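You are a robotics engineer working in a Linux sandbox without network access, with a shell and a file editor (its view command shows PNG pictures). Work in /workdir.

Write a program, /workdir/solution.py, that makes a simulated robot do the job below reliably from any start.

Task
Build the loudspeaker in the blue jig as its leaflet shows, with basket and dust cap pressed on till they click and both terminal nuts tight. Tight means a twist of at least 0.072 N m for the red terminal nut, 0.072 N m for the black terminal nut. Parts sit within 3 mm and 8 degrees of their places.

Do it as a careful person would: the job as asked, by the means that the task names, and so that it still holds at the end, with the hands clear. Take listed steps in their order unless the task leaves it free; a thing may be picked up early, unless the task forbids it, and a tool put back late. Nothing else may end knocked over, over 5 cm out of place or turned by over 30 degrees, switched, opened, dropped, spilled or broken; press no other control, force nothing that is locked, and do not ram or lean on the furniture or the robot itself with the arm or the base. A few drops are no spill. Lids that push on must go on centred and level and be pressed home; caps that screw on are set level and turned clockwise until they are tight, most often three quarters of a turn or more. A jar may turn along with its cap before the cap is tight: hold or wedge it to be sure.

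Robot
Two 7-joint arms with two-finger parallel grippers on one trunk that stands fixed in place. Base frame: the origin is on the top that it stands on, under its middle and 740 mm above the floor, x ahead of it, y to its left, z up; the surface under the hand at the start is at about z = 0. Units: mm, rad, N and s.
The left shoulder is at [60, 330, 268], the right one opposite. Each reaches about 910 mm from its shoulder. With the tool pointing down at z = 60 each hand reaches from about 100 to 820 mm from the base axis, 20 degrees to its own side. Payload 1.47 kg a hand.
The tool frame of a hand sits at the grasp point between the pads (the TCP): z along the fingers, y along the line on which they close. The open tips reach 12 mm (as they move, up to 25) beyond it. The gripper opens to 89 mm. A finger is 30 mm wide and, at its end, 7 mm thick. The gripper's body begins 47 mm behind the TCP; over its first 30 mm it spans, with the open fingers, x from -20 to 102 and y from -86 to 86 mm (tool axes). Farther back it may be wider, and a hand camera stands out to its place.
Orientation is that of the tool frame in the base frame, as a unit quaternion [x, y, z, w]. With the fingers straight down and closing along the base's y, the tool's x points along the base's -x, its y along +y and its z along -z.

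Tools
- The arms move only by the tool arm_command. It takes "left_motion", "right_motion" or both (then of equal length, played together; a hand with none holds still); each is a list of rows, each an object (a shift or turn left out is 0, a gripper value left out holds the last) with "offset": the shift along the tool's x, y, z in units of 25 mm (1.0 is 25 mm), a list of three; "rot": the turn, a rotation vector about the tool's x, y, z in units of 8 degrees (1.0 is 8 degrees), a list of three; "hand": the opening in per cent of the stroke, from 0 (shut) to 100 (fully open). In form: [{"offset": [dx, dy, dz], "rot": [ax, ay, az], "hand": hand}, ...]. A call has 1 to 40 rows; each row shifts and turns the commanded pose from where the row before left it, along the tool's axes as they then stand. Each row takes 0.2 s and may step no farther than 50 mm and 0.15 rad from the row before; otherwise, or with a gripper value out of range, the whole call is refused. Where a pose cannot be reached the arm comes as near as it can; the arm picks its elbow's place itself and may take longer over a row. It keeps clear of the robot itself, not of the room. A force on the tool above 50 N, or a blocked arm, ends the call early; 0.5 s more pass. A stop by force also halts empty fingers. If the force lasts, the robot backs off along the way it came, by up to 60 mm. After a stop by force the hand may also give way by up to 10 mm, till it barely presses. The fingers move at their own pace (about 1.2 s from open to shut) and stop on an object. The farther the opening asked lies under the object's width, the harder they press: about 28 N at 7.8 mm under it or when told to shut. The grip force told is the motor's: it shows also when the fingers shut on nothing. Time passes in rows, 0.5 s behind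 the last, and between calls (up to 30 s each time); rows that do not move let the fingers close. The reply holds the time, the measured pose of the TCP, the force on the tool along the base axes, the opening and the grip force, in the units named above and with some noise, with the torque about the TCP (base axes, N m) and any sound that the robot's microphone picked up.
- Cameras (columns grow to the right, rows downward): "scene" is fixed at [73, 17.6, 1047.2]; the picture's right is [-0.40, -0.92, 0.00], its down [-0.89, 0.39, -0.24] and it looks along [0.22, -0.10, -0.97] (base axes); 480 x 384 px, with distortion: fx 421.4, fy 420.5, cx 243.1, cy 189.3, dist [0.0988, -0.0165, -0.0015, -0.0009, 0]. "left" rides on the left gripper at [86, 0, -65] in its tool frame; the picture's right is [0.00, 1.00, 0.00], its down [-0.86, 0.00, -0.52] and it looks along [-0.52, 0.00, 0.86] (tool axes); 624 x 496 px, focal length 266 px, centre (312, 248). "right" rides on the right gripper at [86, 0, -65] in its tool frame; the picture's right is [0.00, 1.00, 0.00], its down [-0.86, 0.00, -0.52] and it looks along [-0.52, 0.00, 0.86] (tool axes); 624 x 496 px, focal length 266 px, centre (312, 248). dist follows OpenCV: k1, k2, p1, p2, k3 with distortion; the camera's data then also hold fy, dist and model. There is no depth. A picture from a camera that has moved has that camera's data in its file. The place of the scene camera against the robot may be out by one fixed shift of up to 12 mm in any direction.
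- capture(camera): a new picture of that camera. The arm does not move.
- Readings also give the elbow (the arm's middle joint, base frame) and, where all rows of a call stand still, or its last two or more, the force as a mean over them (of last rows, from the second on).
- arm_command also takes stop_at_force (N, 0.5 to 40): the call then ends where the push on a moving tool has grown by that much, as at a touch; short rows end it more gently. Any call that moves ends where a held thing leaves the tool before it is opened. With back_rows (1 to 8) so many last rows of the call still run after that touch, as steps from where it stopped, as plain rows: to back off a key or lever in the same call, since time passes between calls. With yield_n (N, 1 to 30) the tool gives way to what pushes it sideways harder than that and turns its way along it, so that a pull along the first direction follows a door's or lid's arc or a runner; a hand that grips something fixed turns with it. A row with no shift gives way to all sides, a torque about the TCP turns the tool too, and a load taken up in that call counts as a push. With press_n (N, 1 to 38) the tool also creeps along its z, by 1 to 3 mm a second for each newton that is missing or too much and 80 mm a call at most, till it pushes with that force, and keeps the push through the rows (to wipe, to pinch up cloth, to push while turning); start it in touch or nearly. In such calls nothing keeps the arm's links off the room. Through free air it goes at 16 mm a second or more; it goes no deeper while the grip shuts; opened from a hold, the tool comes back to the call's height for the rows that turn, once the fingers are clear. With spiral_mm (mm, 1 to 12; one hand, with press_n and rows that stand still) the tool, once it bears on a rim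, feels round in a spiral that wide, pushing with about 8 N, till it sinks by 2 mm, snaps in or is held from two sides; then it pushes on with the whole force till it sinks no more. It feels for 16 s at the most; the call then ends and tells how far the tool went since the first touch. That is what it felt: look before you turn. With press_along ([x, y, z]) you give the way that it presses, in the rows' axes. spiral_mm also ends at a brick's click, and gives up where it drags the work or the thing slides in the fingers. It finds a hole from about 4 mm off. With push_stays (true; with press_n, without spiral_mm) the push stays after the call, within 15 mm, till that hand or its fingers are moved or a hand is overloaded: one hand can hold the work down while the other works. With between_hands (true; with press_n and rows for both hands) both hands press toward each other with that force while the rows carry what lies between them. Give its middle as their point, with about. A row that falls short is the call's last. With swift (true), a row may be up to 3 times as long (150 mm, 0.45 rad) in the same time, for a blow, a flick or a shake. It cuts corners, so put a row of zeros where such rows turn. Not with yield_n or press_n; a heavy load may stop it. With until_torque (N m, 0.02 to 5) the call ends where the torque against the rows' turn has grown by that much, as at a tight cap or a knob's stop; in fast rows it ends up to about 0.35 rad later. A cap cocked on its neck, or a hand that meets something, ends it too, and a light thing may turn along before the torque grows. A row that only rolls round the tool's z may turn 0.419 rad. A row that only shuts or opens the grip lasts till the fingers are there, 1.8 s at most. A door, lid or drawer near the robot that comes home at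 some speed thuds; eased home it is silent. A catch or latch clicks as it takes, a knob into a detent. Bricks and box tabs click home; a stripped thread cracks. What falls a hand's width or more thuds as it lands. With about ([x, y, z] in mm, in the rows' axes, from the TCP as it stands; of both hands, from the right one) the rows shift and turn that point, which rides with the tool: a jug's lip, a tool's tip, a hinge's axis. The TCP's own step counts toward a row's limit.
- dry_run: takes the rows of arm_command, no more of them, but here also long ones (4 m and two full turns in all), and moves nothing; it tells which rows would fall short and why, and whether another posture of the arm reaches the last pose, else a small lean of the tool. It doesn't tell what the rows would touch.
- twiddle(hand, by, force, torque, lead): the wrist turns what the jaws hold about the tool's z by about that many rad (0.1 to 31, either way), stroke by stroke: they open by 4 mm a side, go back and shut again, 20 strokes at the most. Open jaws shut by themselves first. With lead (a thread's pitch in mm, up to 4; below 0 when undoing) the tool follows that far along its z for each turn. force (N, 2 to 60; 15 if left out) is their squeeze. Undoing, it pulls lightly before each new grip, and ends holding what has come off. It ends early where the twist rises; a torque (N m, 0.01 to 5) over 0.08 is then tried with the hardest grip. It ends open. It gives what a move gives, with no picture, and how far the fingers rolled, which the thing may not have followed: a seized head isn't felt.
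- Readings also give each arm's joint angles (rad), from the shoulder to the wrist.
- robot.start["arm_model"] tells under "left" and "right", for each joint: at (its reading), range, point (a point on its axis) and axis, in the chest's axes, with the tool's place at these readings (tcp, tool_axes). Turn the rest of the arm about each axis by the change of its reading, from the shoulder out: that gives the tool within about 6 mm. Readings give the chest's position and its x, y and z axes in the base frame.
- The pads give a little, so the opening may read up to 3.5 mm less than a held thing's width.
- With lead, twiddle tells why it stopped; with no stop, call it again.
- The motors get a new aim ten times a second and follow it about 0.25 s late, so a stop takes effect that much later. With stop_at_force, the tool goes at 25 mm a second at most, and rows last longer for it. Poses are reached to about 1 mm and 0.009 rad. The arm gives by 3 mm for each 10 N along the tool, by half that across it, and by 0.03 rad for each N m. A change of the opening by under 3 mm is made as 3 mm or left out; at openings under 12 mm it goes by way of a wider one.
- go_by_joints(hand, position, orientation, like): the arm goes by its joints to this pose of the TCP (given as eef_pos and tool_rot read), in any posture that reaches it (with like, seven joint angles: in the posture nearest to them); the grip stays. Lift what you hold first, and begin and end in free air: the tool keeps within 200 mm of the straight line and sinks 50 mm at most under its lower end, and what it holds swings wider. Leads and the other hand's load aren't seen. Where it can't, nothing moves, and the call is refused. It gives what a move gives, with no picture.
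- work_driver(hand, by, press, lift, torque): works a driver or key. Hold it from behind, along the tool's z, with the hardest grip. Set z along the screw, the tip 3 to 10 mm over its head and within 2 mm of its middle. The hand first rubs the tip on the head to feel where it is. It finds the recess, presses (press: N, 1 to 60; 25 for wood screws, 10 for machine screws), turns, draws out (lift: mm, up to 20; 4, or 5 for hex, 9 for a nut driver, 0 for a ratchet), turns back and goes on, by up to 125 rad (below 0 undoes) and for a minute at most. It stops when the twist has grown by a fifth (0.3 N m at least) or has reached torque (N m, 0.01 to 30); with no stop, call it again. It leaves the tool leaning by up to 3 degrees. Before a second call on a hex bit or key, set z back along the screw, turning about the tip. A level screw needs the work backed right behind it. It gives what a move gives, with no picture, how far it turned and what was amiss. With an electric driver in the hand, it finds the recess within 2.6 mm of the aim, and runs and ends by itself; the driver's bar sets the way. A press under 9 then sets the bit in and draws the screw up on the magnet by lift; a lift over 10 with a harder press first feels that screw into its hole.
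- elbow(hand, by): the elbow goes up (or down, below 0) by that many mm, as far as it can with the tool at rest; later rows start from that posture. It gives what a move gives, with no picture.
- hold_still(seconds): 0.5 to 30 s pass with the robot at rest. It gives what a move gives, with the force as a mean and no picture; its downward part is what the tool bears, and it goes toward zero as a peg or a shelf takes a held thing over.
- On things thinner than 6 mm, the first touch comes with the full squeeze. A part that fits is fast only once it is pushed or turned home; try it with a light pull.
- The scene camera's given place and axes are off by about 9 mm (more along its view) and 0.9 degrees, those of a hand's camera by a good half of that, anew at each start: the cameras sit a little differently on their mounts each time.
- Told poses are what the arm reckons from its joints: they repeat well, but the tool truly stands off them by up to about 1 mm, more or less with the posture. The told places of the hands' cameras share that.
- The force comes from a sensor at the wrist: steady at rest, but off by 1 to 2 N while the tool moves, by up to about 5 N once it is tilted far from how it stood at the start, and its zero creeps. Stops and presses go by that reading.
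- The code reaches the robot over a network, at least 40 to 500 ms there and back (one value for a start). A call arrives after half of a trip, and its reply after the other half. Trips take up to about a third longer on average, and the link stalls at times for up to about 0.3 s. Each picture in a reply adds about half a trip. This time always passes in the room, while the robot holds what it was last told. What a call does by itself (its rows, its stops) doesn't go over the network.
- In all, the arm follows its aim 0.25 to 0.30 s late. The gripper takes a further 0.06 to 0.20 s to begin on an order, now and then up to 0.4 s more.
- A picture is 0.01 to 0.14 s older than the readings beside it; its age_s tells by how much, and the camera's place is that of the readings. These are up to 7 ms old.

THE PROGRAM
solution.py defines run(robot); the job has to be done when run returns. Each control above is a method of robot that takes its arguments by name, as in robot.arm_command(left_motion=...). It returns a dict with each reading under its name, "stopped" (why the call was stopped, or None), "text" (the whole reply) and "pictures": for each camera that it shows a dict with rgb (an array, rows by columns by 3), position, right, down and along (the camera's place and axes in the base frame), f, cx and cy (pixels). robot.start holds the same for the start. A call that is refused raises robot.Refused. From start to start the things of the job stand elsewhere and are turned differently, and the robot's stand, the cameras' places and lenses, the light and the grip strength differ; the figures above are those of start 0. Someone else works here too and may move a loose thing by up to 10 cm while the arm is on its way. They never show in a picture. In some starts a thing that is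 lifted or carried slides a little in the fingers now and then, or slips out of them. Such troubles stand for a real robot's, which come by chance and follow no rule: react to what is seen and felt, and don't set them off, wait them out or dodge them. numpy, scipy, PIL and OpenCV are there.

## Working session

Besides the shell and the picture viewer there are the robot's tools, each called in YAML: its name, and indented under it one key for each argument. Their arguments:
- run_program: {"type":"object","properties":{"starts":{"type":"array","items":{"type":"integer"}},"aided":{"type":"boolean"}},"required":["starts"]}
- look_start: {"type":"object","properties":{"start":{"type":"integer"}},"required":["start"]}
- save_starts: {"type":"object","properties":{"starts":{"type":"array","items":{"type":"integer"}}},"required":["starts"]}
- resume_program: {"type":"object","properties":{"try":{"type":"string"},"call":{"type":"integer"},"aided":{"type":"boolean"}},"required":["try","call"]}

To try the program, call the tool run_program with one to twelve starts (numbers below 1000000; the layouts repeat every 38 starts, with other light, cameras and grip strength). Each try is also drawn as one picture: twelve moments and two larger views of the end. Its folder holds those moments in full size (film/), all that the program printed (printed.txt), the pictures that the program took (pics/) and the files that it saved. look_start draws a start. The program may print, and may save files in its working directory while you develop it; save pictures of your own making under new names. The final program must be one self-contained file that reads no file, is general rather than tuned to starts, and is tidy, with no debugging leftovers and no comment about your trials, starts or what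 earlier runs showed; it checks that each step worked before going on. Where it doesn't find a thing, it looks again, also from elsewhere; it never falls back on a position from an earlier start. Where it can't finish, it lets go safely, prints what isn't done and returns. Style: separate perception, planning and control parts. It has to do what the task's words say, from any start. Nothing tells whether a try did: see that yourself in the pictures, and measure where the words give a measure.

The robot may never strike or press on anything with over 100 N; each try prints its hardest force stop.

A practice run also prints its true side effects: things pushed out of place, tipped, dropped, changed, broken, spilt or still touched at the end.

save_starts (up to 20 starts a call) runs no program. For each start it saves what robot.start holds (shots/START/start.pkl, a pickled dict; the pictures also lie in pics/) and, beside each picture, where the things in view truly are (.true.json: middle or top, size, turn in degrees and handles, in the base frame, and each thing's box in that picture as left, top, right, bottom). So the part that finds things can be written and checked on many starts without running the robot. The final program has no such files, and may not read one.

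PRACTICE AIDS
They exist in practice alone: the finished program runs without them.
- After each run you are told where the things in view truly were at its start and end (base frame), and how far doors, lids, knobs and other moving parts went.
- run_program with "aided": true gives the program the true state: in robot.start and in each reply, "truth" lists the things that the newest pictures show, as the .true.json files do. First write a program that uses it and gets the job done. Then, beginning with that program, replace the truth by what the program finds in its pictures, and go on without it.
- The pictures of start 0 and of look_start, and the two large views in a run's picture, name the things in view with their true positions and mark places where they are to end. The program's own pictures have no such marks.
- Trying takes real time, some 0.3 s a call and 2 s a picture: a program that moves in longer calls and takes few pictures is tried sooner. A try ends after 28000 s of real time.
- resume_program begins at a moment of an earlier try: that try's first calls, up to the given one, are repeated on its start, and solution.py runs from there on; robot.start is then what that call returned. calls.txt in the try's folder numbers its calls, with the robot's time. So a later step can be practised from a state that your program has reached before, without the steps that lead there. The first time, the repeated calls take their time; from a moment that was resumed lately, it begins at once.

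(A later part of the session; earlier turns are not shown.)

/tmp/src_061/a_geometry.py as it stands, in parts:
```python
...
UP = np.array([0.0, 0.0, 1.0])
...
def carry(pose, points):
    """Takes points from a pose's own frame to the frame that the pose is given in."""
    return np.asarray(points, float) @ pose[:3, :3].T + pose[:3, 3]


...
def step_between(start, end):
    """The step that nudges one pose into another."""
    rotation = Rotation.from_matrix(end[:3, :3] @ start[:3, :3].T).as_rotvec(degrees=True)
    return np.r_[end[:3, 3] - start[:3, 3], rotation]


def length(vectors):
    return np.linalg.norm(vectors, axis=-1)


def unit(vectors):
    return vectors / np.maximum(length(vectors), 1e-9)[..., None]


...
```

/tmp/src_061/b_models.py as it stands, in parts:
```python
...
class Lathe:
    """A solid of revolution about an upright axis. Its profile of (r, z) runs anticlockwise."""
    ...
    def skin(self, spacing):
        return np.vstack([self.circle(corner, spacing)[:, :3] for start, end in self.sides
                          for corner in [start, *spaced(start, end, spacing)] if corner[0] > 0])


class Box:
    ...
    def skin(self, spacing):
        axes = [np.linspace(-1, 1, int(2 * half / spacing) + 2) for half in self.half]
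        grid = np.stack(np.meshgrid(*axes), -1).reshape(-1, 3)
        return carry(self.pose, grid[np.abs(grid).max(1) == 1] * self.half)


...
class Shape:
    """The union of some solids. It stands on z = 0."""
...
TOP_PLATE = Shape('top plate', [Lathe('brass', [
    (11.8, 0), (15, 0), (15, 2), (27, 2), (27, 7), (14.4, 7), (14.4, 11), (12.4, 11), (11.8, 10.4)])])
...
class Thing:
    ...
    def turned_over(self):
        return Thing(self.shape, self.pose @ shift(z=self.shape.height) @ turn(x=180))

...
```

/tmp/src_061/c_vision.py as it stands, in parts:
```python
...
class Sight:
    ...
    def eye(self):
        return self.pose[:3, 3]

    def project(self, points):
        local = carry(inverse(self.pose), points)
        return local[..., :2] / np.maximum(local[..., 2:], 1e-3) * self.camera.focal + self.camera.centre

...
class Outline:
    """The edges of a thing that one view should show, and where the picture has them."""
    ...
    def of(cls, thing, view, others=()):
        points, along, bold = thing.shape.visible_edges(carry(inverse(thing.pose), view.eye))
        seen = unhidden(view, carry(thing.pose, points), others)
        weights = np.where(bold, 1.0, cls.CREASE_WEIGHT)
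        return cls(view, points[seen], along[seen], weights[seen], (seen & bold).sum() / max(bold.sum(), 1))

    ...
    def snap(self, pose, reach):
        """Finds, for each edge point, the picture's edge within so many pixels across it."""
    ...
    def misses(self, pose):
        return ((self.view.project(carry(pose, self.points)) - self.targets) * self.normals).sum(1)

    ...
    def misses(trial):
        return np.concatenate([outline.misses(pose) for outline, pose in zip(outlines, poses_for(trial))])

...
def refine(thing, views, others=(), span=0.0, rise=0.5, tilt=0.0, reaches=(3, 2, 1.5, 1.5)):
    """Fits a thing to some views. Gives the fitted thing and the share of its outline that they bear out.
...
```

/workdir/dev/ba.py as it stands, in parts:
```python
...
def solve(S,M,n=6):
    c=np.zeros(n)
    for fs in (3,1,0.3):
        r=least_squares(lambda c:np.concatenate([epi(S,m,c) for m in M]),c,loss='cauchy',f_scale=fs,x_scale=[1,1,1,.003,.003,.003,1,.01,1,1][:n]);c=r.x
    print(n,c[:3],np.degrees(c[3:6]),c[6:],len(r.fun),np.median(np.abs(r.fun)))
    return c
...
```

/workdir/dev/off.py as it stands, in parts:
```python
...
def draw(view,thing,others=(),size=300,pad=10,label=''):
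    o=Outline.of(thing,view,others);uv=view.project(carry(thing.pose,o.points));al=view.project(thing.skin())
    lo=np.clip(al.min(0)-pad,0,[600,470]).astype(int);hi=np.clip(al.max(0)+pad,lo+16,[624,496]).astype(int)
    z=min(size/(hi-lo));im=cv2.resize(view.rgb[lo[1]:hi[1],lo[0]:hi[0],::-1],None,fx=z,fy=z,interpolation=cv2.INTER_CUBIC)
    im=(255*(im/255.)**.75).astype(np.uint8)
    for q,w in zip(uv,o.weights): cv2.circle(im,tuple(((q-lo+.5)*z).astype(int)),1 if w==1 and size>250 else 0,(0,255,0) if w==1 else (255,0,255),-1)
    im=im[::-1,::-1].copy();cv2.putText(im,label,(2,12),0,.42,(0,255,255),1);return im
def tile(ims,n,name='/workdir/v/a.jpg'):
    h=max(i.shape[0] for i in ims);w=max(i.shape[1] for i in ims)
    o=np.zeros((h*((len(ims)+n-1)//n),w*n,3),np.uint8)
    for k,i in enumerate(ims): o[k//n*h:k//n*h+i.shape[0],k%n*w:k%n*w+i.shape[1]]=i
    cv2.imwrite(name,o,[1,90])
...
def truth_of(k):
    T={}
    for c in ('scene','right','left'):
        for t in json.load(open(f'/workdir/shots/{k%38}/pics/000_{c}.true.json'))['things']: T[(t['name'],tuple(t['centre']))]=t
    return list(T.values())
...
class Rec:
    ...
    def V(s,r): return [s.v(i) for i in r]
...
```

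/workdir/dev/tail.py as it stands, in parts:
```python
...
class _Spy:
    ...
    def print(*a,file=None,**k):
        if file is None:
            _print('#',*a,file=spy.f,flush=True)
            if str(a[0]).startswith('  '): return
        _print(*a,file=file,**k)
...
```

```bash
cd /workdir; cat src/d_finding.py | sed -n 1,200p; cat src/i_looking.py
```

```text
# ======================================================================================
# Perception: finding things by their paints and outlines
# ======================================================================================

# For each paint: the least and the most that it is bluer, greener and brighter than the table.
PAINTS = {
    'table': ((-0.04, -0.03, -0.6), (0.04, 0.03, 0.3)),
    'wall': ((0.2, -0.1, -2.0), (0.45, 0.1, 2.0)),
    'paper': ((0.1, -0.05, -0.4), (0.2, 0.02, 0.8)),
    'black': ((0.08, -0.08, -3.0), (0.32, 0.02, -0.46)),
    'grey': ((0.09, -0.04, -0.55), (0.18, 0.02, 0.06)),
    'steel': ((0.17, -0.06, -0.35), (0.38, 0.02, 0.9)),
    'blue': ((0.46, -0.05, -0.6), (0.8, 0.06, 0.3)),
    'red': ((-2.0, -2.0, -1.2), (-0.35, -0.22, 0.2)),
    'copper': ((-1.4, -0.12, -1.3), (-0.25, 0.1, 0.2)),
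    'amber': ((-2.0, 0.12, -1.2), (-0.55, 0.4, 0.2)),
    'brass': ((-0.5, 0.08, -0.6), (-0.05, 0.24, 0.7)),
    'wood': ((-0.5, -0.03, -0.6), (-0.2, 0.1, 0.2)),
}
GOOD_MATCH, FAINT_MATCH = 0.55, 0.35


def likeness(tints, paint):
    low, high = np.float32(PAINTS[paint])
    beyond = (tints - np.clip(tints, low, high)) * np.float32([28, 28, 9])
    return np.exp(-np.einsum('...i,...i', beyond, beyond))


def paint_match(thing, views, others=()):
    """The share of a thing's surface that has the right paint in the views."""
    points, matches = thing.shape.skin[::len(thing.shape.skin) // 90 + 1], []
    for view in views:
        seen = points[unhidden(view, carry(thing.pose, points), others)]
        if len(seen):
            paints = thing.shape.trace(carry(inverse(thing.pose), view.eye), seen)[0]
            tints = sample(view.tints, view.project(carry(thing.pose, seen)))
            matches += [likeness(tints[paints == paint], paint) for paint in set(paints) - {''}]
    return float(np.concatenate(matches).mean()) if matches else 0.0


class Chart:
    """Some views, laid over each other as seen from above."""

    CELL, COARSE = 1.5, 4

    def __init__(self, views, scene, low, high, hiders):
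        self.low, counts = np.array(low, float), np.ceil(np.subtract(high, low) / self.CELL / self.COARSE).astype(int)
        self.size = tuple(counts * self.COARSE)
        spots = np.insert(self.low + (grid(*map(range, counts)) + 0.4) * self.CELL * self.COARSE, 2, 7.0, axis=1)
        self.views, self.weights = views, []
        for view in views:
            seen = scene.in_sight(view, spots)
            seen[seen] = unhidden(view, spots[seen], hiders)
            weight = seen * np.minimum(300 / length(spots - view.eye), 1) ** 4
            self.weights.append(cv2.resize(np.float32(weight).reshape(counts).T, self.size))

    def painted(self, paint, level):
        """How surely each cell, at some height, has a paint."""
        total = 0
        for view, weight in zip(self.views, self.weights):
            if weight.any():
                frame = (inverse(view.pose) @ shift(*self.low, level))[:3, [0, 1, 3]] * [self.CELL, self.CELL, 1]
                frame[:2] = frame[:2] * view.camera.focal + np.outer(view.camera.centre, frame[2])
                total += weight * cv2.warpPerspective(likeness(unpacked(view.tints), paint), frame, self.size,
                                                      flags=cv2.WARP_INVERSE_MAP | cv2.INTER_LINEAR)
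        return total / (sum(self.weights) + np.float32(0.05))

    def candidates(self, shape, count):
        """The upright poses at which the chart looks most like a shape."""
        steps = np.arange(-int(shape.radius / self.CELL) - 5, int(shape.radius / self.CELL) + 6) * self.CELL
        paints, depths = (values.reshape(len(steps), -1).T for values in shape.trace(1e5 * UP, grid(steps, steps, [0])))
        level, layers = 1e5 - np.median(depths[paints != '']), []
        for paint in [paint for paint in set(shape.skin_paints) if (paints == paint).sum() > 0.1 * (paints != '').sum()]:
            inside = paints == paint
            around = ndimage.binary_dilation(inside, iterations=5) & ~inside
            layers.append((self.painted(paint, level), np.float32(inside / inside.sum() - around / around.sum())))
        yaws = [0] if shape.round else range(0, 360, 9)
        spins = [cv2.getRotationMatrix2D((len(steps) // 2,) * 2, -yaw, 1) for yaw in yaws]
        scores = np.array([np.mean([cv2.filter2D(layer, -1, cv2.warpAffine(pattern, spin, pattern.shape),
                                                 borderType=cv2.BORDER_CONSTANT)
                                    for layer, pattern in layers], 0) for spin in spins])
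        return [Thing(shape, flat(*place, 0, yaws[scores[:, row, column].argmax()]))
                for place, row, column in self.peaks(scores.max(0), 0.15)[:count]]

    def peaks(self, scores, least):
        cells = np.argwhere((scores >= ndimage.maximum_filter(scores, 15)) & (scores > least))
        return [(self.low + self.CELL * cell[::-1], *cell) for cell in sorted(cells, key=lambda cell: -scores[tuple(cell)])]


def best_views(thing, views, scene, others, count):
    """The nearest views that show a fair part of a thing."""
    points = thing.skin()[::len(thing.shape.skin) // 16]
    views = sorted(views, key=lambda view: length(view.eye - thing.middle))
    shown = (view for view in views if scene.in_sight(view, points).mean() > 0.6
             and unhidden(view, points, others).mean() > 0.5)
    return list(itertools.islice(shown, count))


def sketch(view, things):
    """For every fourth pixel of a view: the paint that some things put there, and how far off it is."""
    rows, columns = (range(2, size, 4) for size in view.tints.shape[:2])
    rays = view.rays(grid(rows, columns)[:, ::-1] - 0.5)
    paints, depths = np.full(len(rays), '', 'U8'), 1e4 * view.shows(view.eye + 400 * rays, 3)
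    for thing in things:
        near, back = np.flatnonzero(thing.may_meet(view.eye, rays)), inverse(thing.pose)
        if len(near):
            paint, depth = thing.shape.trace(carry(back, view.eye), carry(back, view.eye + rays[near]))
            ahead = depth < depths[near]
            paints[near[ahead]], depths[near[ahead]] = paint[ahead], depth[ahead]
    return paints.reshape(len(rows), -1), np.float32(depths).reshape(len(rows), -1)


class Traces:
    """What some views show of some paints, apart from what some known things account for."""

    def __init__(self, paints, views, known=()):
        self.views, self.layers = views, {paint: [] for paint in paints}
        for view in views:
            (drawn, depths), size = sketch(view, known), view.tints.shape[1::-1]
            for paint in paints:
                unexplained = cv2.resize(np.float32(~ndimage.binary_dilation(drawn == paint)), size)
                votes = np.minimum(likeness(unpacked(view.tints), paint) - 0.5, unexplained / 2)
                self.layers[paint].append(np.dstack([votes, cv2.resize(depths, size, interpolation=cv2.INTER_NEAREST)]))

    def at(self, paint, points):
        """How far the views speak for (up to 0.5) or against something of a paint at some points."""
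        total = 0
        for view, layer in zip(self.views, self.layers[paint]):
            votes, depths = np.moveaxis(sample(layer, view.project(points)), -1, 0)
            total += votes * (length(points - view.eye) < depths + 2)
        return total / len(self.views)


def paint_search(thing, traces, spread, groups):
    """Shifts and turns a thing until groups of its points, each with a paint and a weight, best meet the traces."""
    groups = [(paint, carry(thing.pose, points) - thing.middle, weight) for paint, points, weight in groups]
    random, mean, scatter = np.random.default_rng(0), np.zeros(6), np.diag(np.square(spread, dtype=float))
    for _ in range(14):
        steps = random.multivariate_normal(mean, scatter, 300)
        turns = np.swapaxes(Rotation.from_rotvec(steps[:, 3:], degrees=True).as_matrix(), 1, 2)
        scores = sum(weight * traces.at(paint, thing.middle + steps[:, None, :3] + points @ turns).sum(1)
                     for paint, points, weight in groups)
        best = steps[np.argsort(-scores)[:30]]
        mean, scatter = best.mean(0), 0.3 * scatter + 0.8 * np.cov(best.T)
    return Thing(thing.shape, shift(*thing.middle + mean[:3]) @ turn(*mean[3:]) @ shift(*-thing.middle) @ thing.pose)


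def examine(thing, views, scene, others, span=4.0, rise=0.5, tilt=0.0):
    """Fits a thing to the best of some views, and tells how well it matches them, from 0 to 1."""
    views = best_views(thing, views, scene, others, 5)
    if tilt:
        thing, span = refine(thing, views, others, span, rise, tilt, (10, 7, 5, 4, 3))[0], 0
    thing, support = refine(thing, views, others, span, rise, tilt)
    return thing, support * min(1.0, paint_match(thing, views, others) / 0.55)


def plausibility(thing, match, views, others):
    """Weighs a match by the thing's creases and by its height over the table, which tell its two faces apart."""
    creases = [outline.support(thing.pose, Outline.CREASE_WEIGHT) for outline in outlines_of(thing, views, others)]
    return 2 * match + 0.6 * sum(creases) / max(len(creases), 1) - 0.1 * abs(min(thing.lowest, 3))


def sliding(held, view):
    """Fits a held thing to a view. Gives it, and how far it has moved across the line of sight."""
    level, support = refine(held, [view], (), 0, 0.1, 0, (2, 1.5, 1.5))
    fitted = best_of([(held, GOOD_MATCH), (level, support + 0.08),
                      refine(held, [view], (), 6, 3, 4, (8, 5, 3, 2, 1.5, 1.5)),
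                      refine(held, [view], (), 12, 3, 4, (4, 3, 2, 1.5))])[0]
    return fitted, np.median(length(np.cross(fitted.skin() - held.skin(), unit(held.skin() - view.eye))))


def cone_candidates(chart, scene):
    """The cone is top-heavy, so it may stand or lie tipped."""
    inside, outside = (np.vstack([radius * toward(np.arange(0.0, 360, 15)) + 45 * UP for radius in radii])
                       for radii in ((35, 46, 53), (59, 66)))
    blots = cv2.GaussianBlur(chart.painted('black', 38), (0, 0), 18, borderType=cv2.BORDER_CONSTANT)
    for place, _, _ in chart.peaks(blots, 0.15)[:3]:
        cone = Thing(CONE, flat(*place, 3))
        views = best_views(cone, chart.views, scene, (), 8)
        if views:
            yield paint_search(cone, Traces(['black'], views), (15, 15, 0.5, 30, 30, 0),
                               [('black', inside, 1), ('black', outside, -1)])


def resting_poses(thing):
    """A thing as it seems to lie; and standing on its rim, if it may have rolled there."""
    rolled = thing.shape in WHEELS and abs(thing.pose[2, 2]) < 0.87 and thing.lowest < 5
    return [thing, thing.on_rim(heading(thing.pose[:3, 2]))][:1 + rolled]


def stray_candidates(shape, views, scene, area):
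    """Poses in which a part may lie that has fallen: any way up, on the table or on other things."""
    paints = [paint for paint, _ in Counter(shape.skin_paints).most_common()]
    traces, sparse = Traces(paints, views, scene.things()), slice(None, None, len(shape.skin) // 90 + 1)
    groups = [(paint, shape.skin[sparse][shape.skin_paints[sparse] == paint], 1) for paint in paints]
    axes = [np.arange(low, high, 4.0) for low, high in (*area.T, (3, 100))]
    spots = grid(*axes).reshape(*map(len, axes), 3)
    votes = np.maximum([traces.at(paints[0], slab) for slab in spots], 0) ** 2
    blots = ndimage.gaussian_filter(votes, np.array([1, 1, 0.4]) * shape.radius / 5)
    cells = np.argwhere((blots >= ndimage.maximum_filter(blots, 7)) & (blots > 0.1 * blots.max()))
# ======================================================================================
# Control: looking
# ======================================================================================


class Observer:
    """Takes the right hand's camera about, to keep the scene up to date.

    `views` are the pictures since anything was last moved, and `lost` is a thing that is no longer where it was.
    """

    def __init__(self, robot):
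        self.robot, self.scene = robot, Scene()
        self.arm = Arm(robot, 'right', self.scene)
        self.planner, self.camera = self.arm.planner, self.arm.camera
        self.views, self.lost = [], None

    def look(self):
        self.views.append(self.arm.look())
        return self.views[-1]

    def look_from(self, poses, count=None):
        """Takes a picture from each pose that the arm gets to, or from the first few."""
        views = []
        for pose in poses:
            try:
                self.arm.travel(pose)
            except Trouble:
                continue
            views.append(self.look())
            if len(views) == count:
                break
        return views

    def survey(self, area, count):
        self.arm.set_opening(FULL_OPENING)
        return self.look_from(survey_poses(self.planner, self.camera, area, self.views, count, self.arm.posture))

    def look_at(self, thing, eyes=()):
        poses = viewpoints(self.planner, self.camera, thing, self.arm.hand, eyes, self.arm.posture)
        return self.look_from(itertools.islice(poses, 6), 1)

    def park_left_arm(self):
        left, parked = Arm(self.robot, 'left', self.scene), tool_pose((470, 480, 400), 20)
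        left.swing(parked, left.planner.chain.postures(parked[None])[0][0])

    def explore(self):
        """Finds the wall, the jig, the leaflet and the parts."""
        scene = self.scene
        self.views.append(self.arm.view_in(self.robot.start))
        scene.wall = find_wall(self.views, scene) + 15
        self.find_jig()
        scene.leaflet = find_leaflet(scene.jig, self.views)
        self.survey(scene.area(), 9)
        scene.wall -= 150
        scene.wall = find_wall(self.views, scene) + 2
        scene.leaflet = find_leaflet(scene.jig, self.views)
        scene.discover(self.views, scene.area())
        upright = [thing for thing in scene.things() if thing.shape not in (CONE, CONE_STAND, GASKET)]
        calibrate(self.camera, upright, self.views, (3, 2, 1.5))
        if scene.missing():
            self.survey(scene.area(), 6)
            scene.discover(self.views, scene.area())

    def find_jig(self):
        """Finds the jig, and looks at it from all round to learn where the camera sits on the hand."""
        scene = self.scene
        area = np.array([[100, scene.wall + 150], [560, scene.wall + 600]])
        for _ in range(5):
            self.survey(area, 2)
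            scene.jig = jig = find_jig(self.views, scene, area)
            if jig:
                outward = heading(jig.place[:2] - RIGHT_COLUMN.at)
                sides = (-130, 115), (-60, 140), (10, 115), (80, 140), (150, 115)
                views = self.look_from(tool_pose(carry(jig.pose, (-24, 0, height)), outward + yaw)
                                       for yaw, height in sides)
                align_with_readings(self.camera, self.views)
                scene.jig = calibrate_on_jig(self.camera, jig, views, self.views)
            if scene.jig:
                return
        raise Trouble('the jig was not found')

    def lose(self, thing):
        """Notes that a thing has gone from its place."""
        if thing in self.scene.loose:
            self.scene.loose.remove(thing)
        self.scene.disturbed.add(thing.shape)
        self.views, self.lost = [], thing

    def take_stock(self, area, stray=None):
        """Brings the scene up to date in an area. A stray shape is sought in any pose."""
        self.scene.forget_moved(self.views)
        self.scene.discover(self.views, area)
        if stray in self.scene.missing() and self.views:
            middle = np.r_[area.mean(0), 0]
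            views = sorted(self.views, key=lambda view: length(view.eye - middle))[:int(np.ptp(area[:, 0]) / 38)]
            self.scene.discover_stray(stray, views, area, open_seats(self.scene, stray))

    def find_lost(self):
        """Looks round the place where a thing was lost."""
        scene, thing, self.lost = self.scene, self.lost, None
        area = scene.area(thing.middle, 150)
        self.survey(area, 2)
        self.take_stock(area)
        if thing.shape in scene.missing():
            self.survey(area, 2)
            for _ in range(3):
                self.look_at(Thing(MAGNET, shift(*thing.middle[:2], 40)), [view.eye for view in self.views[4:]])
            self.take_stock(area, thing.shape)

    def locate(self, thing, views):
        """Measures a loose thing in some close views, and checks that all round it is as it was."""
        scene, others = self.scene, self.scene.around(thing)
        fitted, match = scene.measure(thing, views)
        print('  locate', thing.shape, step_between(thing.pose, fitted.pose).round(1), fitted.place.round(1), round(match, 2))  # DEV
        NOTE('locate', fitted, views, others)  # DEV
        if match > (FAINT_MATCH if thing.shape is GASKET else GOOD_MATCH):
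            thing.pose = fitted.pose
        elif best_views(thing, views, scene, others, 1):
            self.lose(thing)
            raise Trouble(f'the {thing.shape} is not where it was')
        for other in scene.forget_moved(views[-1:], thing):
            self.lose(other)
            raise Trouble(f'the {other.shape} is not where it was')
```

```bash
cd /workdir; sed -n 128,330p src/g_grasps.py; sed -n 200,212p src/d_finding.py; python - <<'E'
exec(open('dev/off.py').read())
for t in truth_of(21):
    if t['name'] in('top plate','copper ring','ring magnet','pole plate'): print(t)
E
```

```text
    return (apart(shift(*thing.middle), seat) < play and twist < 4 and tilt_of(thing.pose) < 7
            and -2.5 < thing.place[2] - seat[2, 3] < 1.5 and thing.highest - thing.shape.height - seat[2, 3] < 2.4)


@dataclass
class Approach:
    """A path that leads straight in, from a pose in free air to the pose where the fingers do their work."""
    path: tuple
    posture: np.ndarray
    opening: float
    merit: float
    width: float = 0.0
    lean: float = 0.0
    square: bool = False
    easy: bool = False

    @property
    def hover(self):
        return self.path[0]

    @property
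    def pose(self):
        return self.path[1]


def hover_over(pose, hand, along, least):
    """The pose from which the hand comes straight in along some line, clear of whatever lies on the table."""
    return shift(*along * max(least, (SAFE_HEIGHT - hand.lowest(pose)) / max(along[2], 0.8))) @ pose


def along_path(path):
    """Poses of the tool on its way in; and, if the path goes on, along it and on the way out."""
    ends = [(path[1], path[0]), (path[-2], path[-1])][:len(path) - 1]
    shares = 0, 0.12, 0.25, 0.4, 0.55, 0.7, 0.85
    return [shift(*share * (hover - pose)[:3, 3]) @ pose for pose, hover in ends for share in shares] + list(path[2:])


def approaches(planner, paths, openings, start, ignored=(), least=2.0, merits=itertools.repeat(0), tight=False):
    """Those of some paths that are clear at one of some openings, the best first.

    The hand keeps at least `least` from the things on the table, and a margin from the room unless the place is tight.
    """
    found, hands = [], [Hand(opening) for opening in openings]
    for path, postures, reached, merit in zip(paths, *planner.postures(paths, tight), merits) if paths else ():
        for hand in hands if reached else ():
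            room = planner.room_clearance(postures, hand).min() - (TIGHT_MARGIN if tight else ROOM_MARGIN)
            gap = min(room, planner.thing_clearance(along_path(path), hand, ignored) - least) if room > 0 else room
            if gap > 0:
                merit += (4 * np.log(min(gap, 18) + 1) + hand.opening / 2 - 4 * planner.chain.cramped(postures).any()
                          - length((postures[0] - start) * JOINT_COSTS))
                found.append(Approach(path, postures[0], hand.opening, merit))
                break
    return sorted(found, key=lambda approach: -approach.merit)


def pitch_for(hold):
    """The pitch of the hand at which a part that sits so in the fingers is upright."""
    return heading(-hold[[2, 0], 2])


def grasps(planner, thing, start, ignored=()):
    """Yields the ways to take a thing: square to it, then leaning more and more, and last those with little room.

    A thing that lies upside down on the table is taken with a strong lean, so that the hand can turn it over.
    """
    grips, tilt, on_table = GRIPS[thing.shape], tilt_of(thing.pose), thing.lowest < 4
    tiers = [(0, [grips[0].offset]), (0, (9, -9)), *((lean, (12, 8, 2, -5)) for lean in (8, 16, 25, 34, 42, 50))]
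    tiers = [(*tier, False) for tier in (tiers[::-1] if tilt > 130 and on_table else tiers)]
    tiers += [(lean, (14, 11, 6, 0, -6, -11), True) for lean in (12, 20, 29, 38, 46, 56)]
    for (lean, offsets, tight), grip in itertools.product(tiers, grips):
        hand, paths, merits = Hand(grip.width), [], []
        for pose, within in [hold for hold in grip.holds(thing, lean, offsets) if not hand.cuts(hold[0], thing)]:
            hold = inverse(pose) @ thing.pose
            paths.append((hover_over(pose, hand, -pose[:3, 2], 40), pose))
            merits.append(2 * min(within, 4) - max(hold[0, 3], -3 * hold[0, 3]) / 6
                          - abs(pitch_for(hold) - np.clip(pitch_for(hold), *PITCHES)) / 3)
        openings = min(grip.width + 13, FULL_OPENING), grip.width + (5 if tight else 7)
        for grasp in approaches(planner, paths, openings, start, [thing, *ignored], 2.0 * on_table, merits, tight):
            grasp.width, grasp.lean, grasp.square = grip.width, lean, not (grip.makeshift or lean or tilt > 55)
            grasp.easy = not grip.makeshift and lean < 30 and not tight and abs(grasp.posture[0]) < 1.9
            if Hand(grasp.opening).cuts(grasp.pose, thing):
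                grasp.opening = openings[-1]
            yield grasp


def blockers(planner, ways, movable):
    """The fewest of some movable things that have to go before one of some ways is clear."""
    def in_the_way(way):
        tools, hand, things = along_path(way.path), Hand(way.opening), planner.scene.things()
        return [other for other in movable if planner.thing_clearance(tools, hand, set(things) - {other}) < 2.5]

    return min(map(in_the_way, itertools.islice(ways, 12)), key=len, default=[])


def pulls(scene, thing):
    """Shifts that take a thing out of a tight place, the best first."""
    skin = thing.skin()[::9]
    taken = cKDTree(np.vstack([other.skin() for other in scene.things() if other is not thing]))

    def freedom(pull):
        swept = skin + np.linspace(pull / 5, pull, 9)[:, None]
        gaps = [block.distance(skin + pull + height * UP).min() for block in scene.furniture() for height in (0, 70)]
        gaps += [RIGHT_COLUMN.distance(skin + pull).mean() - 80, length(thing.place + pull - scene.jig.place) - 40,
                 2 * ((skin + pull)[:, 0].min() - scene.TABLE_BACK) - 80]
        barred = min(block.distance(swept).min() for block in [*scene.furniture(), RIGHT_FOOT]) < -2
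        return min(*gaps, 70) - length(pull) / 8 - 35 * (taken.query(swept)[0].min() < 4) - 200 * barred

    shifts = [reach * toward(side) for reach, side in [(0, 0.0), *grid((30, 55, 85, 125), range(0, 360, 20))]]
    return list(itertools.takewhile(np.any, sorted(shifts, key=freedom, reverse=True)))


def on_edge(side, lean, spin):
    """A pose of the shut hand that leans to some side, with the lowest edge of its fingertips on the origin."""
    pose = turn(z=side) @ turn(y=lean) @ tool_pose((0, 0, 0), spin)
    tips = carry(pose, grid((-15, 15), (-7, 7), [tip_reach(0)]))
    return shift(*-tips[np.argsort(tips[:, 2])[:2]].mean(0)) @ pose


def perches(thing):
    """Yields poses that put the ends of the pads on top of a thing, each with how well it will lead it."""
    top = thing.skin()[thing.skin()[:, 2] > thing.highest - 0.6]
    along = [(thing.pose @ along_arc(angle))[:3, 3] for angle in (0, 18, -18, 32, -32)]
    for side, lean, spin in grid(range(0, 360, 10), range(12, 63, 10), (0, 180)):
        across = [thing.middle + reach * toward(side) for reach in (-3, 3)]
        for rank, spot in enumerate(along if thing.shape is GASKET else across):
            point = top[length((top - spot)[:, :2]).argmin()]
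            yield shift(*point) @ on_edge(side, lean, spin), -rank - abs(lean - 35) / 8


def hooks(thing, pull):
    """Yields poses that put the fingertips just behind a thing, each with how well it will lead it."""
    skin, fingers, ahead = thing.skin()[::3], finger_boxes(0)[:4], unit(pull)
    middle = np.r_[skin.mean(0)[:2], max(thing.highest - 3.5, thing.lowest + 4.5)]
    skews, side = ((0, 15, -15, 180), 12) if thing.shape.round else (range(-90, 91, 30), 25)
    backs = np.arange(0, thing.shape.radius + 20)[:, None] * ahead
    for lean, skew, spin, aside in grid((20, 34, 47), skews, range(0, 360, 90), (0, side, -side)):
        pose = shift(*middle + aside * np.cross(UP, ahead)) @ on_edge(heading(pull) + skew, lean, spin)
        gaps = np.min([box.distance(carry(inverse(pose), skin + backs[:, None])) for box in fingers], 0)
        if gaps.min() < 0 < gaps[-1].min() - 2:
            clear = np.flatnonzero(gaps.min(1) < 2)[-1] + 1
            glancing = thing.shape.round * abs(wrap(heading(middle - skin[gaps[clear].argmin()]) - heading(pull)))
            yield shift(*-backs[clear]) @ pose, -abs(skew) / 20 - abs(aside) / 8 - lean / 8 - glancing / 3


def drags(planner, thing, start, ignored=()):
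    """Yields the ways to draw a low thing out of a tight place: with the fingertips on its top, or else behind it."""
    def ways(contacts, *shifts):
        ends = [(hover_over(pose, hand, -pose[:3, 2], 40), pose) for pose, _ in contacts]
        paths = [(hover, pose, *(shift(*part) @ pose for part in shifts), *(shift(*last) @ hover for last in shifts[-1:]))
                 for hover, pose in ends]
        return approaches(planner, paths, [0], start, [thing, *ignored], 1.0, [merit for _, merit in contacts], True)

    hand, shifts = Hand(0), [] if thing.shape in TALL else pulls(planner.scene, thing)
    on_top = [(way.pose, way.merit) for way in ways(list(perches(thing)) if shifts else [])[:60]]
    for behind, pull in itertools.product((False, True), shifts):
        yield from ways(list(hooks(thing, pull)) if behind else on_top, *np.linspace(pull / 4, pull, 4))


def placings(planner, load, seats, start, least=0.3):
    """The ways to bring a held part to one of some seats."""
    hand, poses = Hand(load.width, load), [seat @ inverse(load.pose) for seat in seats]
    paths = [(hover_over(pose, hand, UP, 35), pose) for pose in poses]
    return approaches(planner, paths, (load.width + 7, load.width + 4), start, least=least)


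def settings_down(planner, load, spots, start):
    """Yields the ways to set a held part down on one of some spots, as nearly upright as the hand can turn it."""
    needed, stances = pitch_for(load.pose), [np.eye(4)]
    for pitch in np.sign(needed) * np.arange(min(abs(needed) - 5, 62), 25, -10):
        tool = tool_pose((0, 0, 0), 0, pitch)
        tool[:3, 3] = np.r_[-carry(tool, load.middle)[:2], 0.5 - Hand(load.width, load).lowest(tool)]
        stances.append(tool @ load.pose)
    for stance, spot in itertools.product(stances[int(abs(needed) > 62):], spots):
        yield from placings(planner, load, [shift(*spot) @ spin @ stance for spin in ALL_ROUND], start, 4)


def reaches_down(planner, tips, yaws, opening, start, ignored=(), least=2.0):
    """The ways to bring the empty hand's fingertips straight down to a point, at one of some yaws."""
    hand, poses = Hand(opening), [tool_pose(tips + tip_reach(opening) * UP, yaw) for yaw in yaws]
    paths = [(hover_over(pose, hand, UP, 20), pose) for pose in poses]
    return approaches(planner, paths, [opening], start, ignored, least)


def free_spots(scene, shape, near, shunned=()):
    """Places on the table where a part may lie within easy reach and away from some others, the best first."""
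    low, high = scene.area()
    spots = grid(np.arange(low[0] + 80, high[0], 12), np.arange(low[1] + 90, high[1] - 40 - shape.radius, 12), [3])
    reach = length(spots[:, :2] - RIGHT_COLUMN.at)
    spots = spots[(reach > 265) & (reach < 620)]
    taken = cKDTree(np.vstack([thing.skin()[::5, :2] for thing in scene.things()]))
    gaps = [taken.query(spots[:, :2])[0], length(spots - scene.jig.place) - 85]
    gaps += [block.distance(spots) - 25 for block in scene.furniture()]
    shunned = [*shunned, *(thing.middle for thing in scene.loose if thing.shape in TALL)]
    gaps += [length((spots - place)[:, :2]) - 90 for place in shunned]
    gaps = np.min(gaps, 0) - shape.radius
    merits = np.minimum(gaps, 40 if shape in TALL else 25) - length(spots - near) / 40
    chosen = []
    for spot in spots[np.argsort(-merits)][gaps[np.argsort(-merits)] > 3]:
        if all(length(spot - other) > 40 for other in chosen):
            chosen.append(spot)
            yield spot * [1, 1, 0]


    cells = np.argwhere((blots >= ndimage.maximum_filter(blots, 7)) & (blots > 0.1 * blots.max()))
    leans = [(0, 0)] + [(lean, yaw) for lean in (60, 120) for yaw in (lean, lean + 120, lean + 240)] + [(180, 0)]
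    for cell in sorted(cells, key=lambda cell: -blots[tuple(cell)])[:3]:
        for lean, yaw in leans if shape.round else itertools.product((0, 60), range(0, 360, 72)):
            pose = flat(*spots[tuple(cell)], yaw) @ turn(y=lean) @ shift(z=-shape.height / 2)
            spread = [3 + shape.radius / 6] * 3 + [25] * 3
            yield from resting_poses(paint_search(Thing(shape, pose), traces, spread, groups))


def find_jig(views, scene, area):
    """The jig, or None. The camera's mount is not known well yet, so each view is matched by itself."""
    guesses = [thing for view in views for thing in Chart([view], scene, *area, []).candidates(JIG, 1)]
    guesses += [Thing(JIG, thing.pose @ JIG_REVERSED) for thing in guesses]
{'name': 'pole plate', 'centre': [179.0, -192.0, 11.0], 'size': [56.0, 56.0, 22.0], 'yaw': 34.0, 'tilt': 0, 'foot_top_z': [0.0, 22.0], 'box': [208, 0, 226, 3]}
{'name': 'copper ring', 'centre': [311.0, -322.0, 3.0], 'size': [26.0, 26.0, 6.0], 'yaw': 9.0, 'tilt': 0, 'foot_top_z': [0.0, 6.0], 'box': [132, 88, 153, 109]}
{'name': 'ring magnet', 'centre': [297.0, -22.0, 6.0], 'size': [58.0, 58.0, 12.0], 'yaw': -114.0, 'tilt': 0, 'foot_top_z': [0.0, 12.0], 'box': [328, 60, 370, 108]}
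{'name': 'top plate', 'centre': [373.0, 76.0, 6.0], 'size': [54.0, 54.0, 11.0], 'yaw': 114.0, 'tilt': 0, 'foot_top_z': [0.0, 11.0], 'box': [390, 121, 426, 159]}
```

```bash
cd /workdir; cat src/c_vision.py | sed -n 60,230p; python - <<'E'
exec(open('dev/off.py').read())
r=Rec('062_start211')
ims=[]
for tag,name,pose,vs,m,o in r.notes:
    if name=='top plate' and tag in('grip','load'):
        for i in vs:
            v=r.v(i);al=v.project(Thing(TOP_PLATE,pose).skin());lo=(al.min(0)-8).astype(int);hi=(al.max(0)+8).astype(int)
            ims.append(cv2.resize(v.rgb[lo[1]:hi[1],lo[0]:hi[0],::-1],None,fx=4,fy=4,interpolation=cv2.INTER_CUBIC)[::-1,::-1].copy())
tile(ims[1:],3)
E
```

```text
    def pose(self):
        return self.tool @ self.camera.mount

    @property
    def eye(self):
        return self.pose[:3, 3]

    def project(self, points):
        local = carry(inverse(self.pose), points)
        return local[..., :2] / np.maximum(local[..., 2:], 1e-3) * self.camera.focal + self.camera.centre

    def rays(self, pixels):
        slopes = (np.asarray(pixels, float) - self.camera.centre) / self.camera.focal
        return unit(np.insert(slopes, 2, 1.0, axis=-1) @ self.pose[:3, :3].T)

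    def frames(self, points):
        return (np.abs(self.project(points) - self.camera.centre) < self.camera.centre - 4).all(-1)

    def shows(self, points, margin=0.8):
        """Whether points lie within the picture and not behind the fingers."""
        seen, local = self.frames(points), carry(inverse(self.tool), points)
        for box in self.fingers:
            seen[seen] = ~box.hides(self.camera.mount[:3, 3], local[seen], margin)
        return seen


class View(Sight):
    """A picture of the hand camera, with the tool's place as it was read beside it."""

    def __init__(self, picture, camera, opening, reading):
        told = shift(*picture['position'])
        told[:3, :3] = Rotation.from_matrix(np.c_[picture['right'], picture['down'], picture['along']]).as_matrix()
        super().__init__(told @ inverse(camera.told_mount), camera, opening)
        tones = cv2.GaussianBlur(np.sqrt(np.ascontiguousarray(picture['rgb'], np.float32) + 10), (0, 0), 0.6)
        self.reading, self.grain = reading, float(np.median(length(np.diff(tones[::4], axis=1)))) + 0.015
        self.tones, self.edges = packed(tones), packed(edge_field(tones, 2.5 * self.grain))
        self.tints = packed(self.against_table(tints_of(tones)))
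        self.rgb = np.ascontiguousarray(picture['rgb'], np.uint8)  # DEV

    def against_table(self, tints):
        """Takes the table's hue and its brightness nearby off the tints, and with them the light's cast."""
        if self.camera.table_hue is None:
            spots = grid(range(130, 440, 6), range(-460, 0, 6), [0])
            hues = sample(tints, self.project(spots[self.shows(spots, 4)]))[:, :2]
            self.camera.table_hue = np.median(hues[hues[:, 0] < np.percentile(hues[:, 0], 20) + 0.05], 0)
        tints[..., :2] -= self.camera.table_hue
        small = cv2.resize(tints, None, fx=1 / 8, fy=1 / 8, interpolation=cv2.INTER_AREA)
        blue, green, bright = cv2.split(small)
        wide = local_mean(small, np.hypot(blue, green) < 0.07, 15, UP * bright.mean(), 1e-3)
        shade = np.clip(wide[..., 2] - bright, 0, None)
        table = (np.hypot(blue - 0.16 * shade, green) < 0.06) & (shade < 0.66)
        return tints - cv2.resize(local_mean(small, table, 3, wide, 0.1), tints.shape[1::-1])


def unhidden(view, points, others):
    """Whether a view shows these points, with some other things about."""
    seen = view.shows(points)
    for other in others:
        doubtful = np.flatnonzero(seen & other.may_meet(view.eye, unit(points - view.eye)))
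        if len(doubtful):
            back = inverse(other.pose)
            depth = other.shape.trace(carry(back, view.eye), carry(back, points[doubtful]))[1]
            seen[doubtful] = depth > length(points[doubtful] - view.eye) - 2
    return seen


class Outline:
    """The edges of a thing that one view should show, and where the picture has them."""

    CREASE_WEIGHT = 0.25

    def __init__(self, view, points, along, weights, share=1.0):
        self.view, self.points, self.along, self.weights, self.share = view, points, along, weights, share
        self.targets = self.normals = self.found = None

    @classmethod
    def of(cls, thing, view, others=()):
        points, along, bold = thing.shape.visible_edges(carry(inverse(thing.pose), view.eye))
        seen = unhidden(view, carry(thing.pose, points), others)
        weights = np.where(bold, 1.0, cls.CREASE_WEIGHT)
        return cls(view, points[seen], along[seen], weights[seen], (seen & bold).sum() / max(bold.sum(), 1))

    def drawn(self, pose):
        """The pixels of the edge points, and the edges' normals there."""
        pixels = self.view.project(carry(pose, self.points))
        along = unit(self.view.project(carry(pose, self.points + 0.1 * self.along)) - pixels)
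        return pixels, along[:, ::-1] * [-1, 1]

    def agreement(self, pose, shifts):
        """For each shift of the pose, how well each edge point lies along an edge of the picture."""
        pixels = self.view.project(carry(pose, self.points) + shifts[:, None])
        return (sample(self.view.edges, pixels) * doubled(self.drawn(pose)[1])).sum(-1)

    def snap(self, pose, reach):
        """Finds, for each edge point, the picture's edge within so many pixels across it."""
        pixels, self.normals = self.drawn(pose)
        steps = np.arange(-reach - 1, reach + 1.1, 0.5)
        tones = sample(self.view.tones, pixels[:, None] + self.normals[:, None] * steps[:, None])
        slopes, steps = length(tones[:, 2:] - tones[:, :-2]), steps[2:-2]
        before, here, after = slopes[:, :-2], slopes[:, 1:-1], slopes[:, 2:]
        peaks = (here >= before) & (here > after) & (here > 2.2 * self.view.grain)
        rows, best = np.arange(len(pixels)), (peaks * np.sqrt(here) * np.exp(-(steps / reach) ** 2)).argmax(1)
        before, here, after = before[rows, best], here[rows, best], after[rows, best]
        offsets = steps[best] + 0.25 * (after - before) / np.maximum(2 * here - before - after, 1e-6)
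        self.found = peaks[rows, best]
        self.targets = pixels + self.normals * (offsets * self.found)[:, None]

    def misses(self, pose):
        return ((self.view.project(carry(pose, self.points)) - self.targets) * self.normals).sum(1)

    def support(self, pose, weight=1.0):
        """The share of the bold edges, or of those with another weight, that the picture bears out."""
        self.snap(pose, 1.5)
        met = self.found & (np.abs(self.misses(pose)) < 1.2) & (self.agreement(pose, np.zeros((1, 3)))[0] > 0.2)
        return met[self.weights == weight].sum() / max((self.weights == weight).sum(), 1)


def outlines_of(thing, views, others=(), least=0.2):
    views = [view for view in views if view.frames(thing.skin()[::7]).mean() > least]
    return [outline for outline in (Outline.of(thing, view, others) for view in views) if outline.share > least]


def settle(outlines, poses_for, slack, reaches):
    """Finds the values for which poses_for(values) puts the outlines on the pictures' edges.

    Slack tells how far each value is expected to lie from zero; with none it is held there.
    """
    slack = np.asarray(slack, float)
    values, free = np.zeros(len(slack)), np.flatnonzero(slack)

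    def misses(trial):
        return np.concatenate([outline.misses(pose) for outline, pose in zip(outlines, poses_for(trial))])

    for reach in reaches:
        for outline, pose in zip(outlines, poses_for(values)):
            outline.snap(pose, reach)
        trust = np.concatenate([o.weights * o.found * min(1.0, 80 / o.weights.sum()) for o in outlines])
        base = misses(values)
        slopes = np.stack([(misses(values + 0.01 * np.eye(len(slack))[i]) - base) / 0.01 for i in free], 1)
        step = np.zeros(len(free))
        for _ in range(5):
            weighted = slopes.T * (trust / (1 + ((base + slopes @ step) / (0.3 * reach)) ** 2))
            step = -np.linalg.solve(weighted @ slopes + np.diag(slack[free] ** -2),
                                    weighted @ base + values[free] / slack[free] ** 2)
        values[free] += step
    return values


def search(outlines, pose, span, pitch, turns=(0,)):
    """The level shift, within a span, and the turn at which the outlines agree best with the pictures."""
    steps = np.arange(-span, span + pitch / 2, pitch)
    shifts = np.array([(x, y, 0) for x in steps for y in steps])
    poses = [nudged(pose, [0, 0, 0, 0, 0, angle]) for angle in turns]
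    scores = np.array([sum(o.agreement(turned, shifts) @ o.weights for o in outlines) for turned in poses])
    best_turn, best_shift = np.unravel_index(scores.argmax(), scores.shape)
    return shift(*shifts[best_shift]) @ poses[best_turn]


def refine(thing, views, others=(), span=0.0, rise=0.5, tilt=0.0, reaches=(3, 2, 1.5, 1.5)):
    """Fits a thing to some views. Gives the fitted thing and the share of its outline that they bear out.

    Span is how far to search sideways; rise and tilt are how much its height and its tilt may be out.
    """
    outlines, turnable = outlines_of(thing, views, others), not thing.shape.round or abs(thing.pose[2, 2]) < 0.7
    if outlines and span:
        turns = np.degrees(np.linspace(-span, span, 7) / 60) if turnable else [0]
        thing = Thing(thing.shape, search(outlines, thing.pose, span, max(1.0, span / 7), turns))
        outlines = outlines_of(thing, views, others) if span > 4 else outlines
    if not outlines:
        return thing, 0.0
```

View /workdir/v/a.jpg

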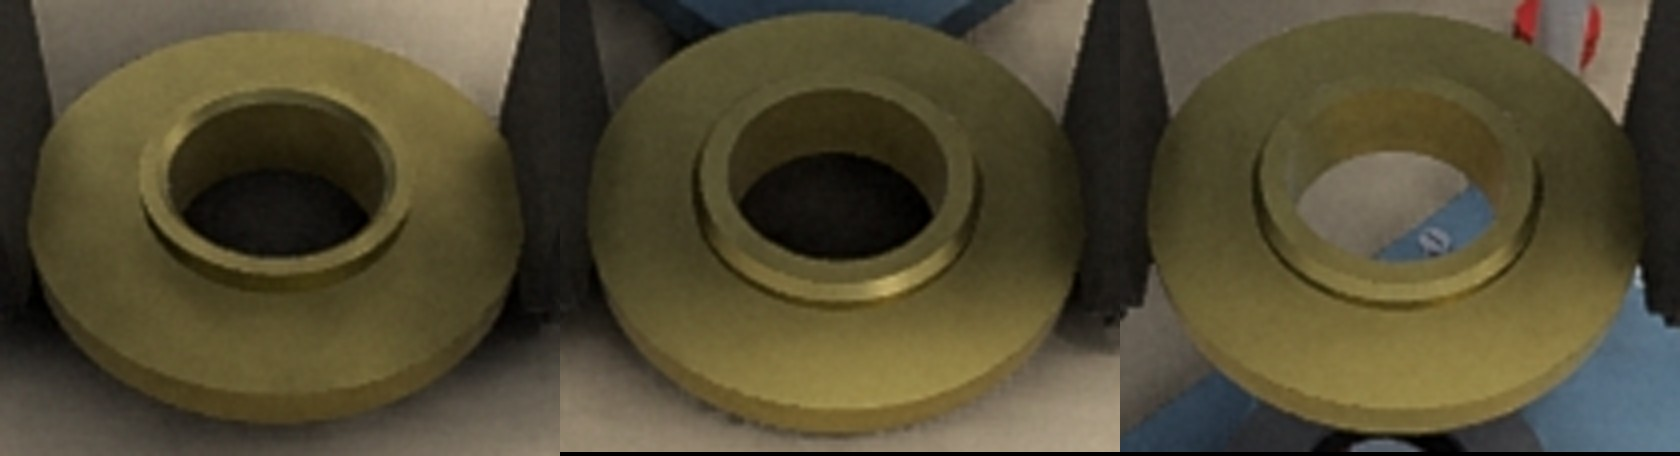

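```bash
cd /workdir; cat > /tmp/tp.py <<'E'
exec(open('/workdir/dev/off.py').read())
r=Rec('062_start211')
def mk(p):
    bore,s0,s1,sc,pb,pt,c,ci,cc=p
    return Shape('top plate',[Lathe('brass',[(bore,0),(s0,0),(s1,sc),(s1,pb),(27,pb),(27,pt),(c,pt),(c,11),(ci,11),(bore,11-cc)])])
S=mk([11.7,14.3,15.7,1.4,3,7,14.4,12.7,1.0])
ims=[]
for tag,name,pose,vs,m,o in r.notes:
    if name=='top plate' and tag in('grip','load') and vs[0]>60:
        t=Thing(S,pose)
        if vs[0]>64: t=t.turned_over()
        f,s=refine(t,r.V(vs),(),3,1,1);print(step_between(t.pose,f.pose),s)
        ims.append(draw(r.v(vs[0]),f,size=560))
        ol=Outline.of(f,r.v(vs[0]));ol.snap(f.pose,2.0);mi=ol.misses(f.pose)
        rz=np.c_[length(ol.points[:,:2]),ol.points[:,2]].round(1)
        for k in np.unique(rz,axis=0):
            sel=(rz==k).all(1)
            if sel.sum()>8:
                g=sel&ol.found
                # solve dr,dz
                P=ol.points[g];v=ol.view;base=v.project(carry(f.pose,P))
                J=np.c_[((v.project(carry(f.pose,P+.1*unit(P*[1,1,0])))-base)*ol.normals[g]).sum(1),((v.project(carry(f.pose,P+.1*UP))-base)*ol.normals[g]).sum(1)]*10
                print('  ',k,sel.sum(),g.sum(),-np.linalg.solve(J.T@J+np.eye(2)*3,J.T@mi[g]))
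tile(ims,3)
E
python /tmp/tp.py
```

```text
[ 0.8  -0.43  0.09  0.25  0.63 -0.  ] 0.9841269841269841
   [11.7  0. ] 24 24 [-0.27 -0.32]
   [11.7 10. ] 60 60 [-0.12 -0.41]
   [12.7 11. ] 66 65 [-0.26 -0.28]
   [14.4  7. ] 39 39 [-0.04  0.43]
   [14.4 11. ] 74 64 [ 0.07 -0.55]
   [27.  3.] 56 56 [-0.05 -0.11]
   [27.  7.] 113 113 [-0.19  0.41]
[ 0.33  0.49  0.16 -0.19 -0.17  0.  ] 0.75
   [11.7  0. ] 60 57 [-0.07  0.62]
   [11.7 10. ] 24 24 [-0.31 -0.28]
   [12.7 11. ] 24 24 [-0.59 -0.44]
   [14.3  0. ] 74 64 [-0.14  0.02]
   [15.7  1.4] 81 74 [-0.15  0.11]
   [15.7  3. ] 45 43 [0.16 0.71]
   [27.  3.] 118 87 [-0.02 -0.64]
   [27.  7.] 59 59 [ 0.19 -0.35]
[ 0.27  0.49  0.28 -0.57  0.05 -0.  ] 0.8088235294117648
   [11.7  0. ] 60 47 [-0.29  0.41]
   [11.7 10. ] 24 24 [-0.24 -0.14]
   [12.7 11. ] 24 24 [-0.57 -0.38]
   [14.3  0. ] 74 62 [-0.17  0.26]
   [15.7  1.4] 81 70 [-0.2   0.26]
   [15.7  3. ] 45 44 [0.15 0.68]
   [27.  3.] 118 83 [ 0.1 -0.2]
   [27.  7.] 59 59 [ 0.18 -0.31]
```

View /workdir/v/a.jpg

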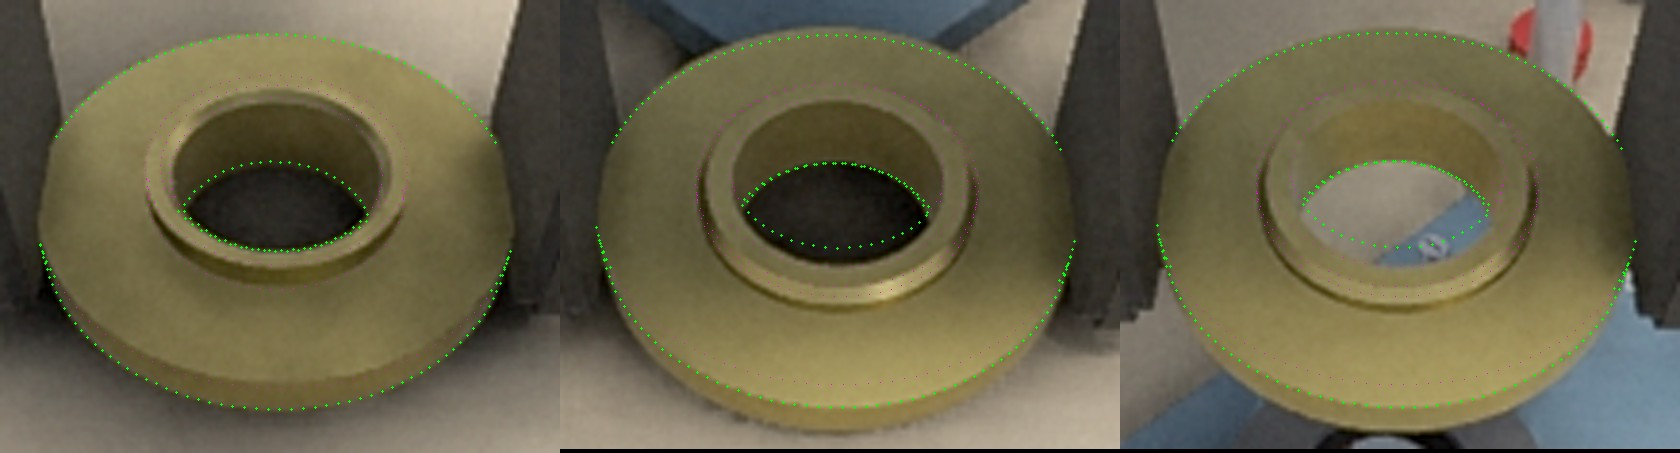

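```bash
cd /workdir; sed -i 's/S=mk(.*/S=mk([11.5,14.2,15.7,1.5,3,8,14.4,12.5,1.0])/; s/f,s=refine(t,r.V(vs),(),3,1,1)/f,s=refine(t,r.V(vs),(),3,3,6,(10,7,5,4,3,2,1.5,1.5))/' /tmp/tp.py; python /tmp/tp.py
```

```text
[ 0.61 -0.29 -0.67 -0.02  0.05 -0.  ] 0.9786096256684492
   [11.5  0. ] 24 24 [0.06 0.15]
   [11.5 10. ] 59 59 [ 0.14 -0.07]
   [12.5 11. ] 64 63 [0.03 0.18]
   [14.4  8. ] 39 39 [ 0.07 -0.07]
   [14.4 11. ] 74 68 [ 0.15 -0.22]
   [27.  3.] 55 55 [0.   0.06]
   [27.  8.] 113 112 [ 0.01 -0.02]
[ 1.    1.26 -0.54 -4.31  3.23 -0.  ] 0.97
   [11.5  0. ] 59 59 [ 0.11 -0.07]
   [11.5 10. ] 25 25 [ 0.06 -0.01]
   [12.5 11. ] 23 23 [-0.32 -0.19]
   [14.2  0. ] 73 68 [0.19 0.07]
   [15.7  1.5] 81 76 [-0.11 -0.05]
   [15.7  3. ] 48 48 [-0.08  0.08]
   [27.  3.] 118 118 [0.03 0.01]
   [27.  8.] 59 59 [0.03 0.1 ]
[ 0.93  1.09 -0.83 -4.33  3.68 -0.  ] 0.9499999999999998
   [11.5  0. ] 59 57 [ 0.2 -0.1]
   [11.5 10. ] 25 25 [ 0.25 -0.04]
   [12.5 11. ] 23 23 [-0.17 -0.24]
   [14.2  0. ] 73 66 [ 0.19 -0.04]
   [15.7  1.5] 81 74 [-0.11 -0.1 ]
   [15.7  3. ] 48 48 [-0.08 -0.04]
   [27.  3.] 118 115 [-0.02 -0.  ]
   [27.  8.] 58 58 [-0.03  0.16]
```

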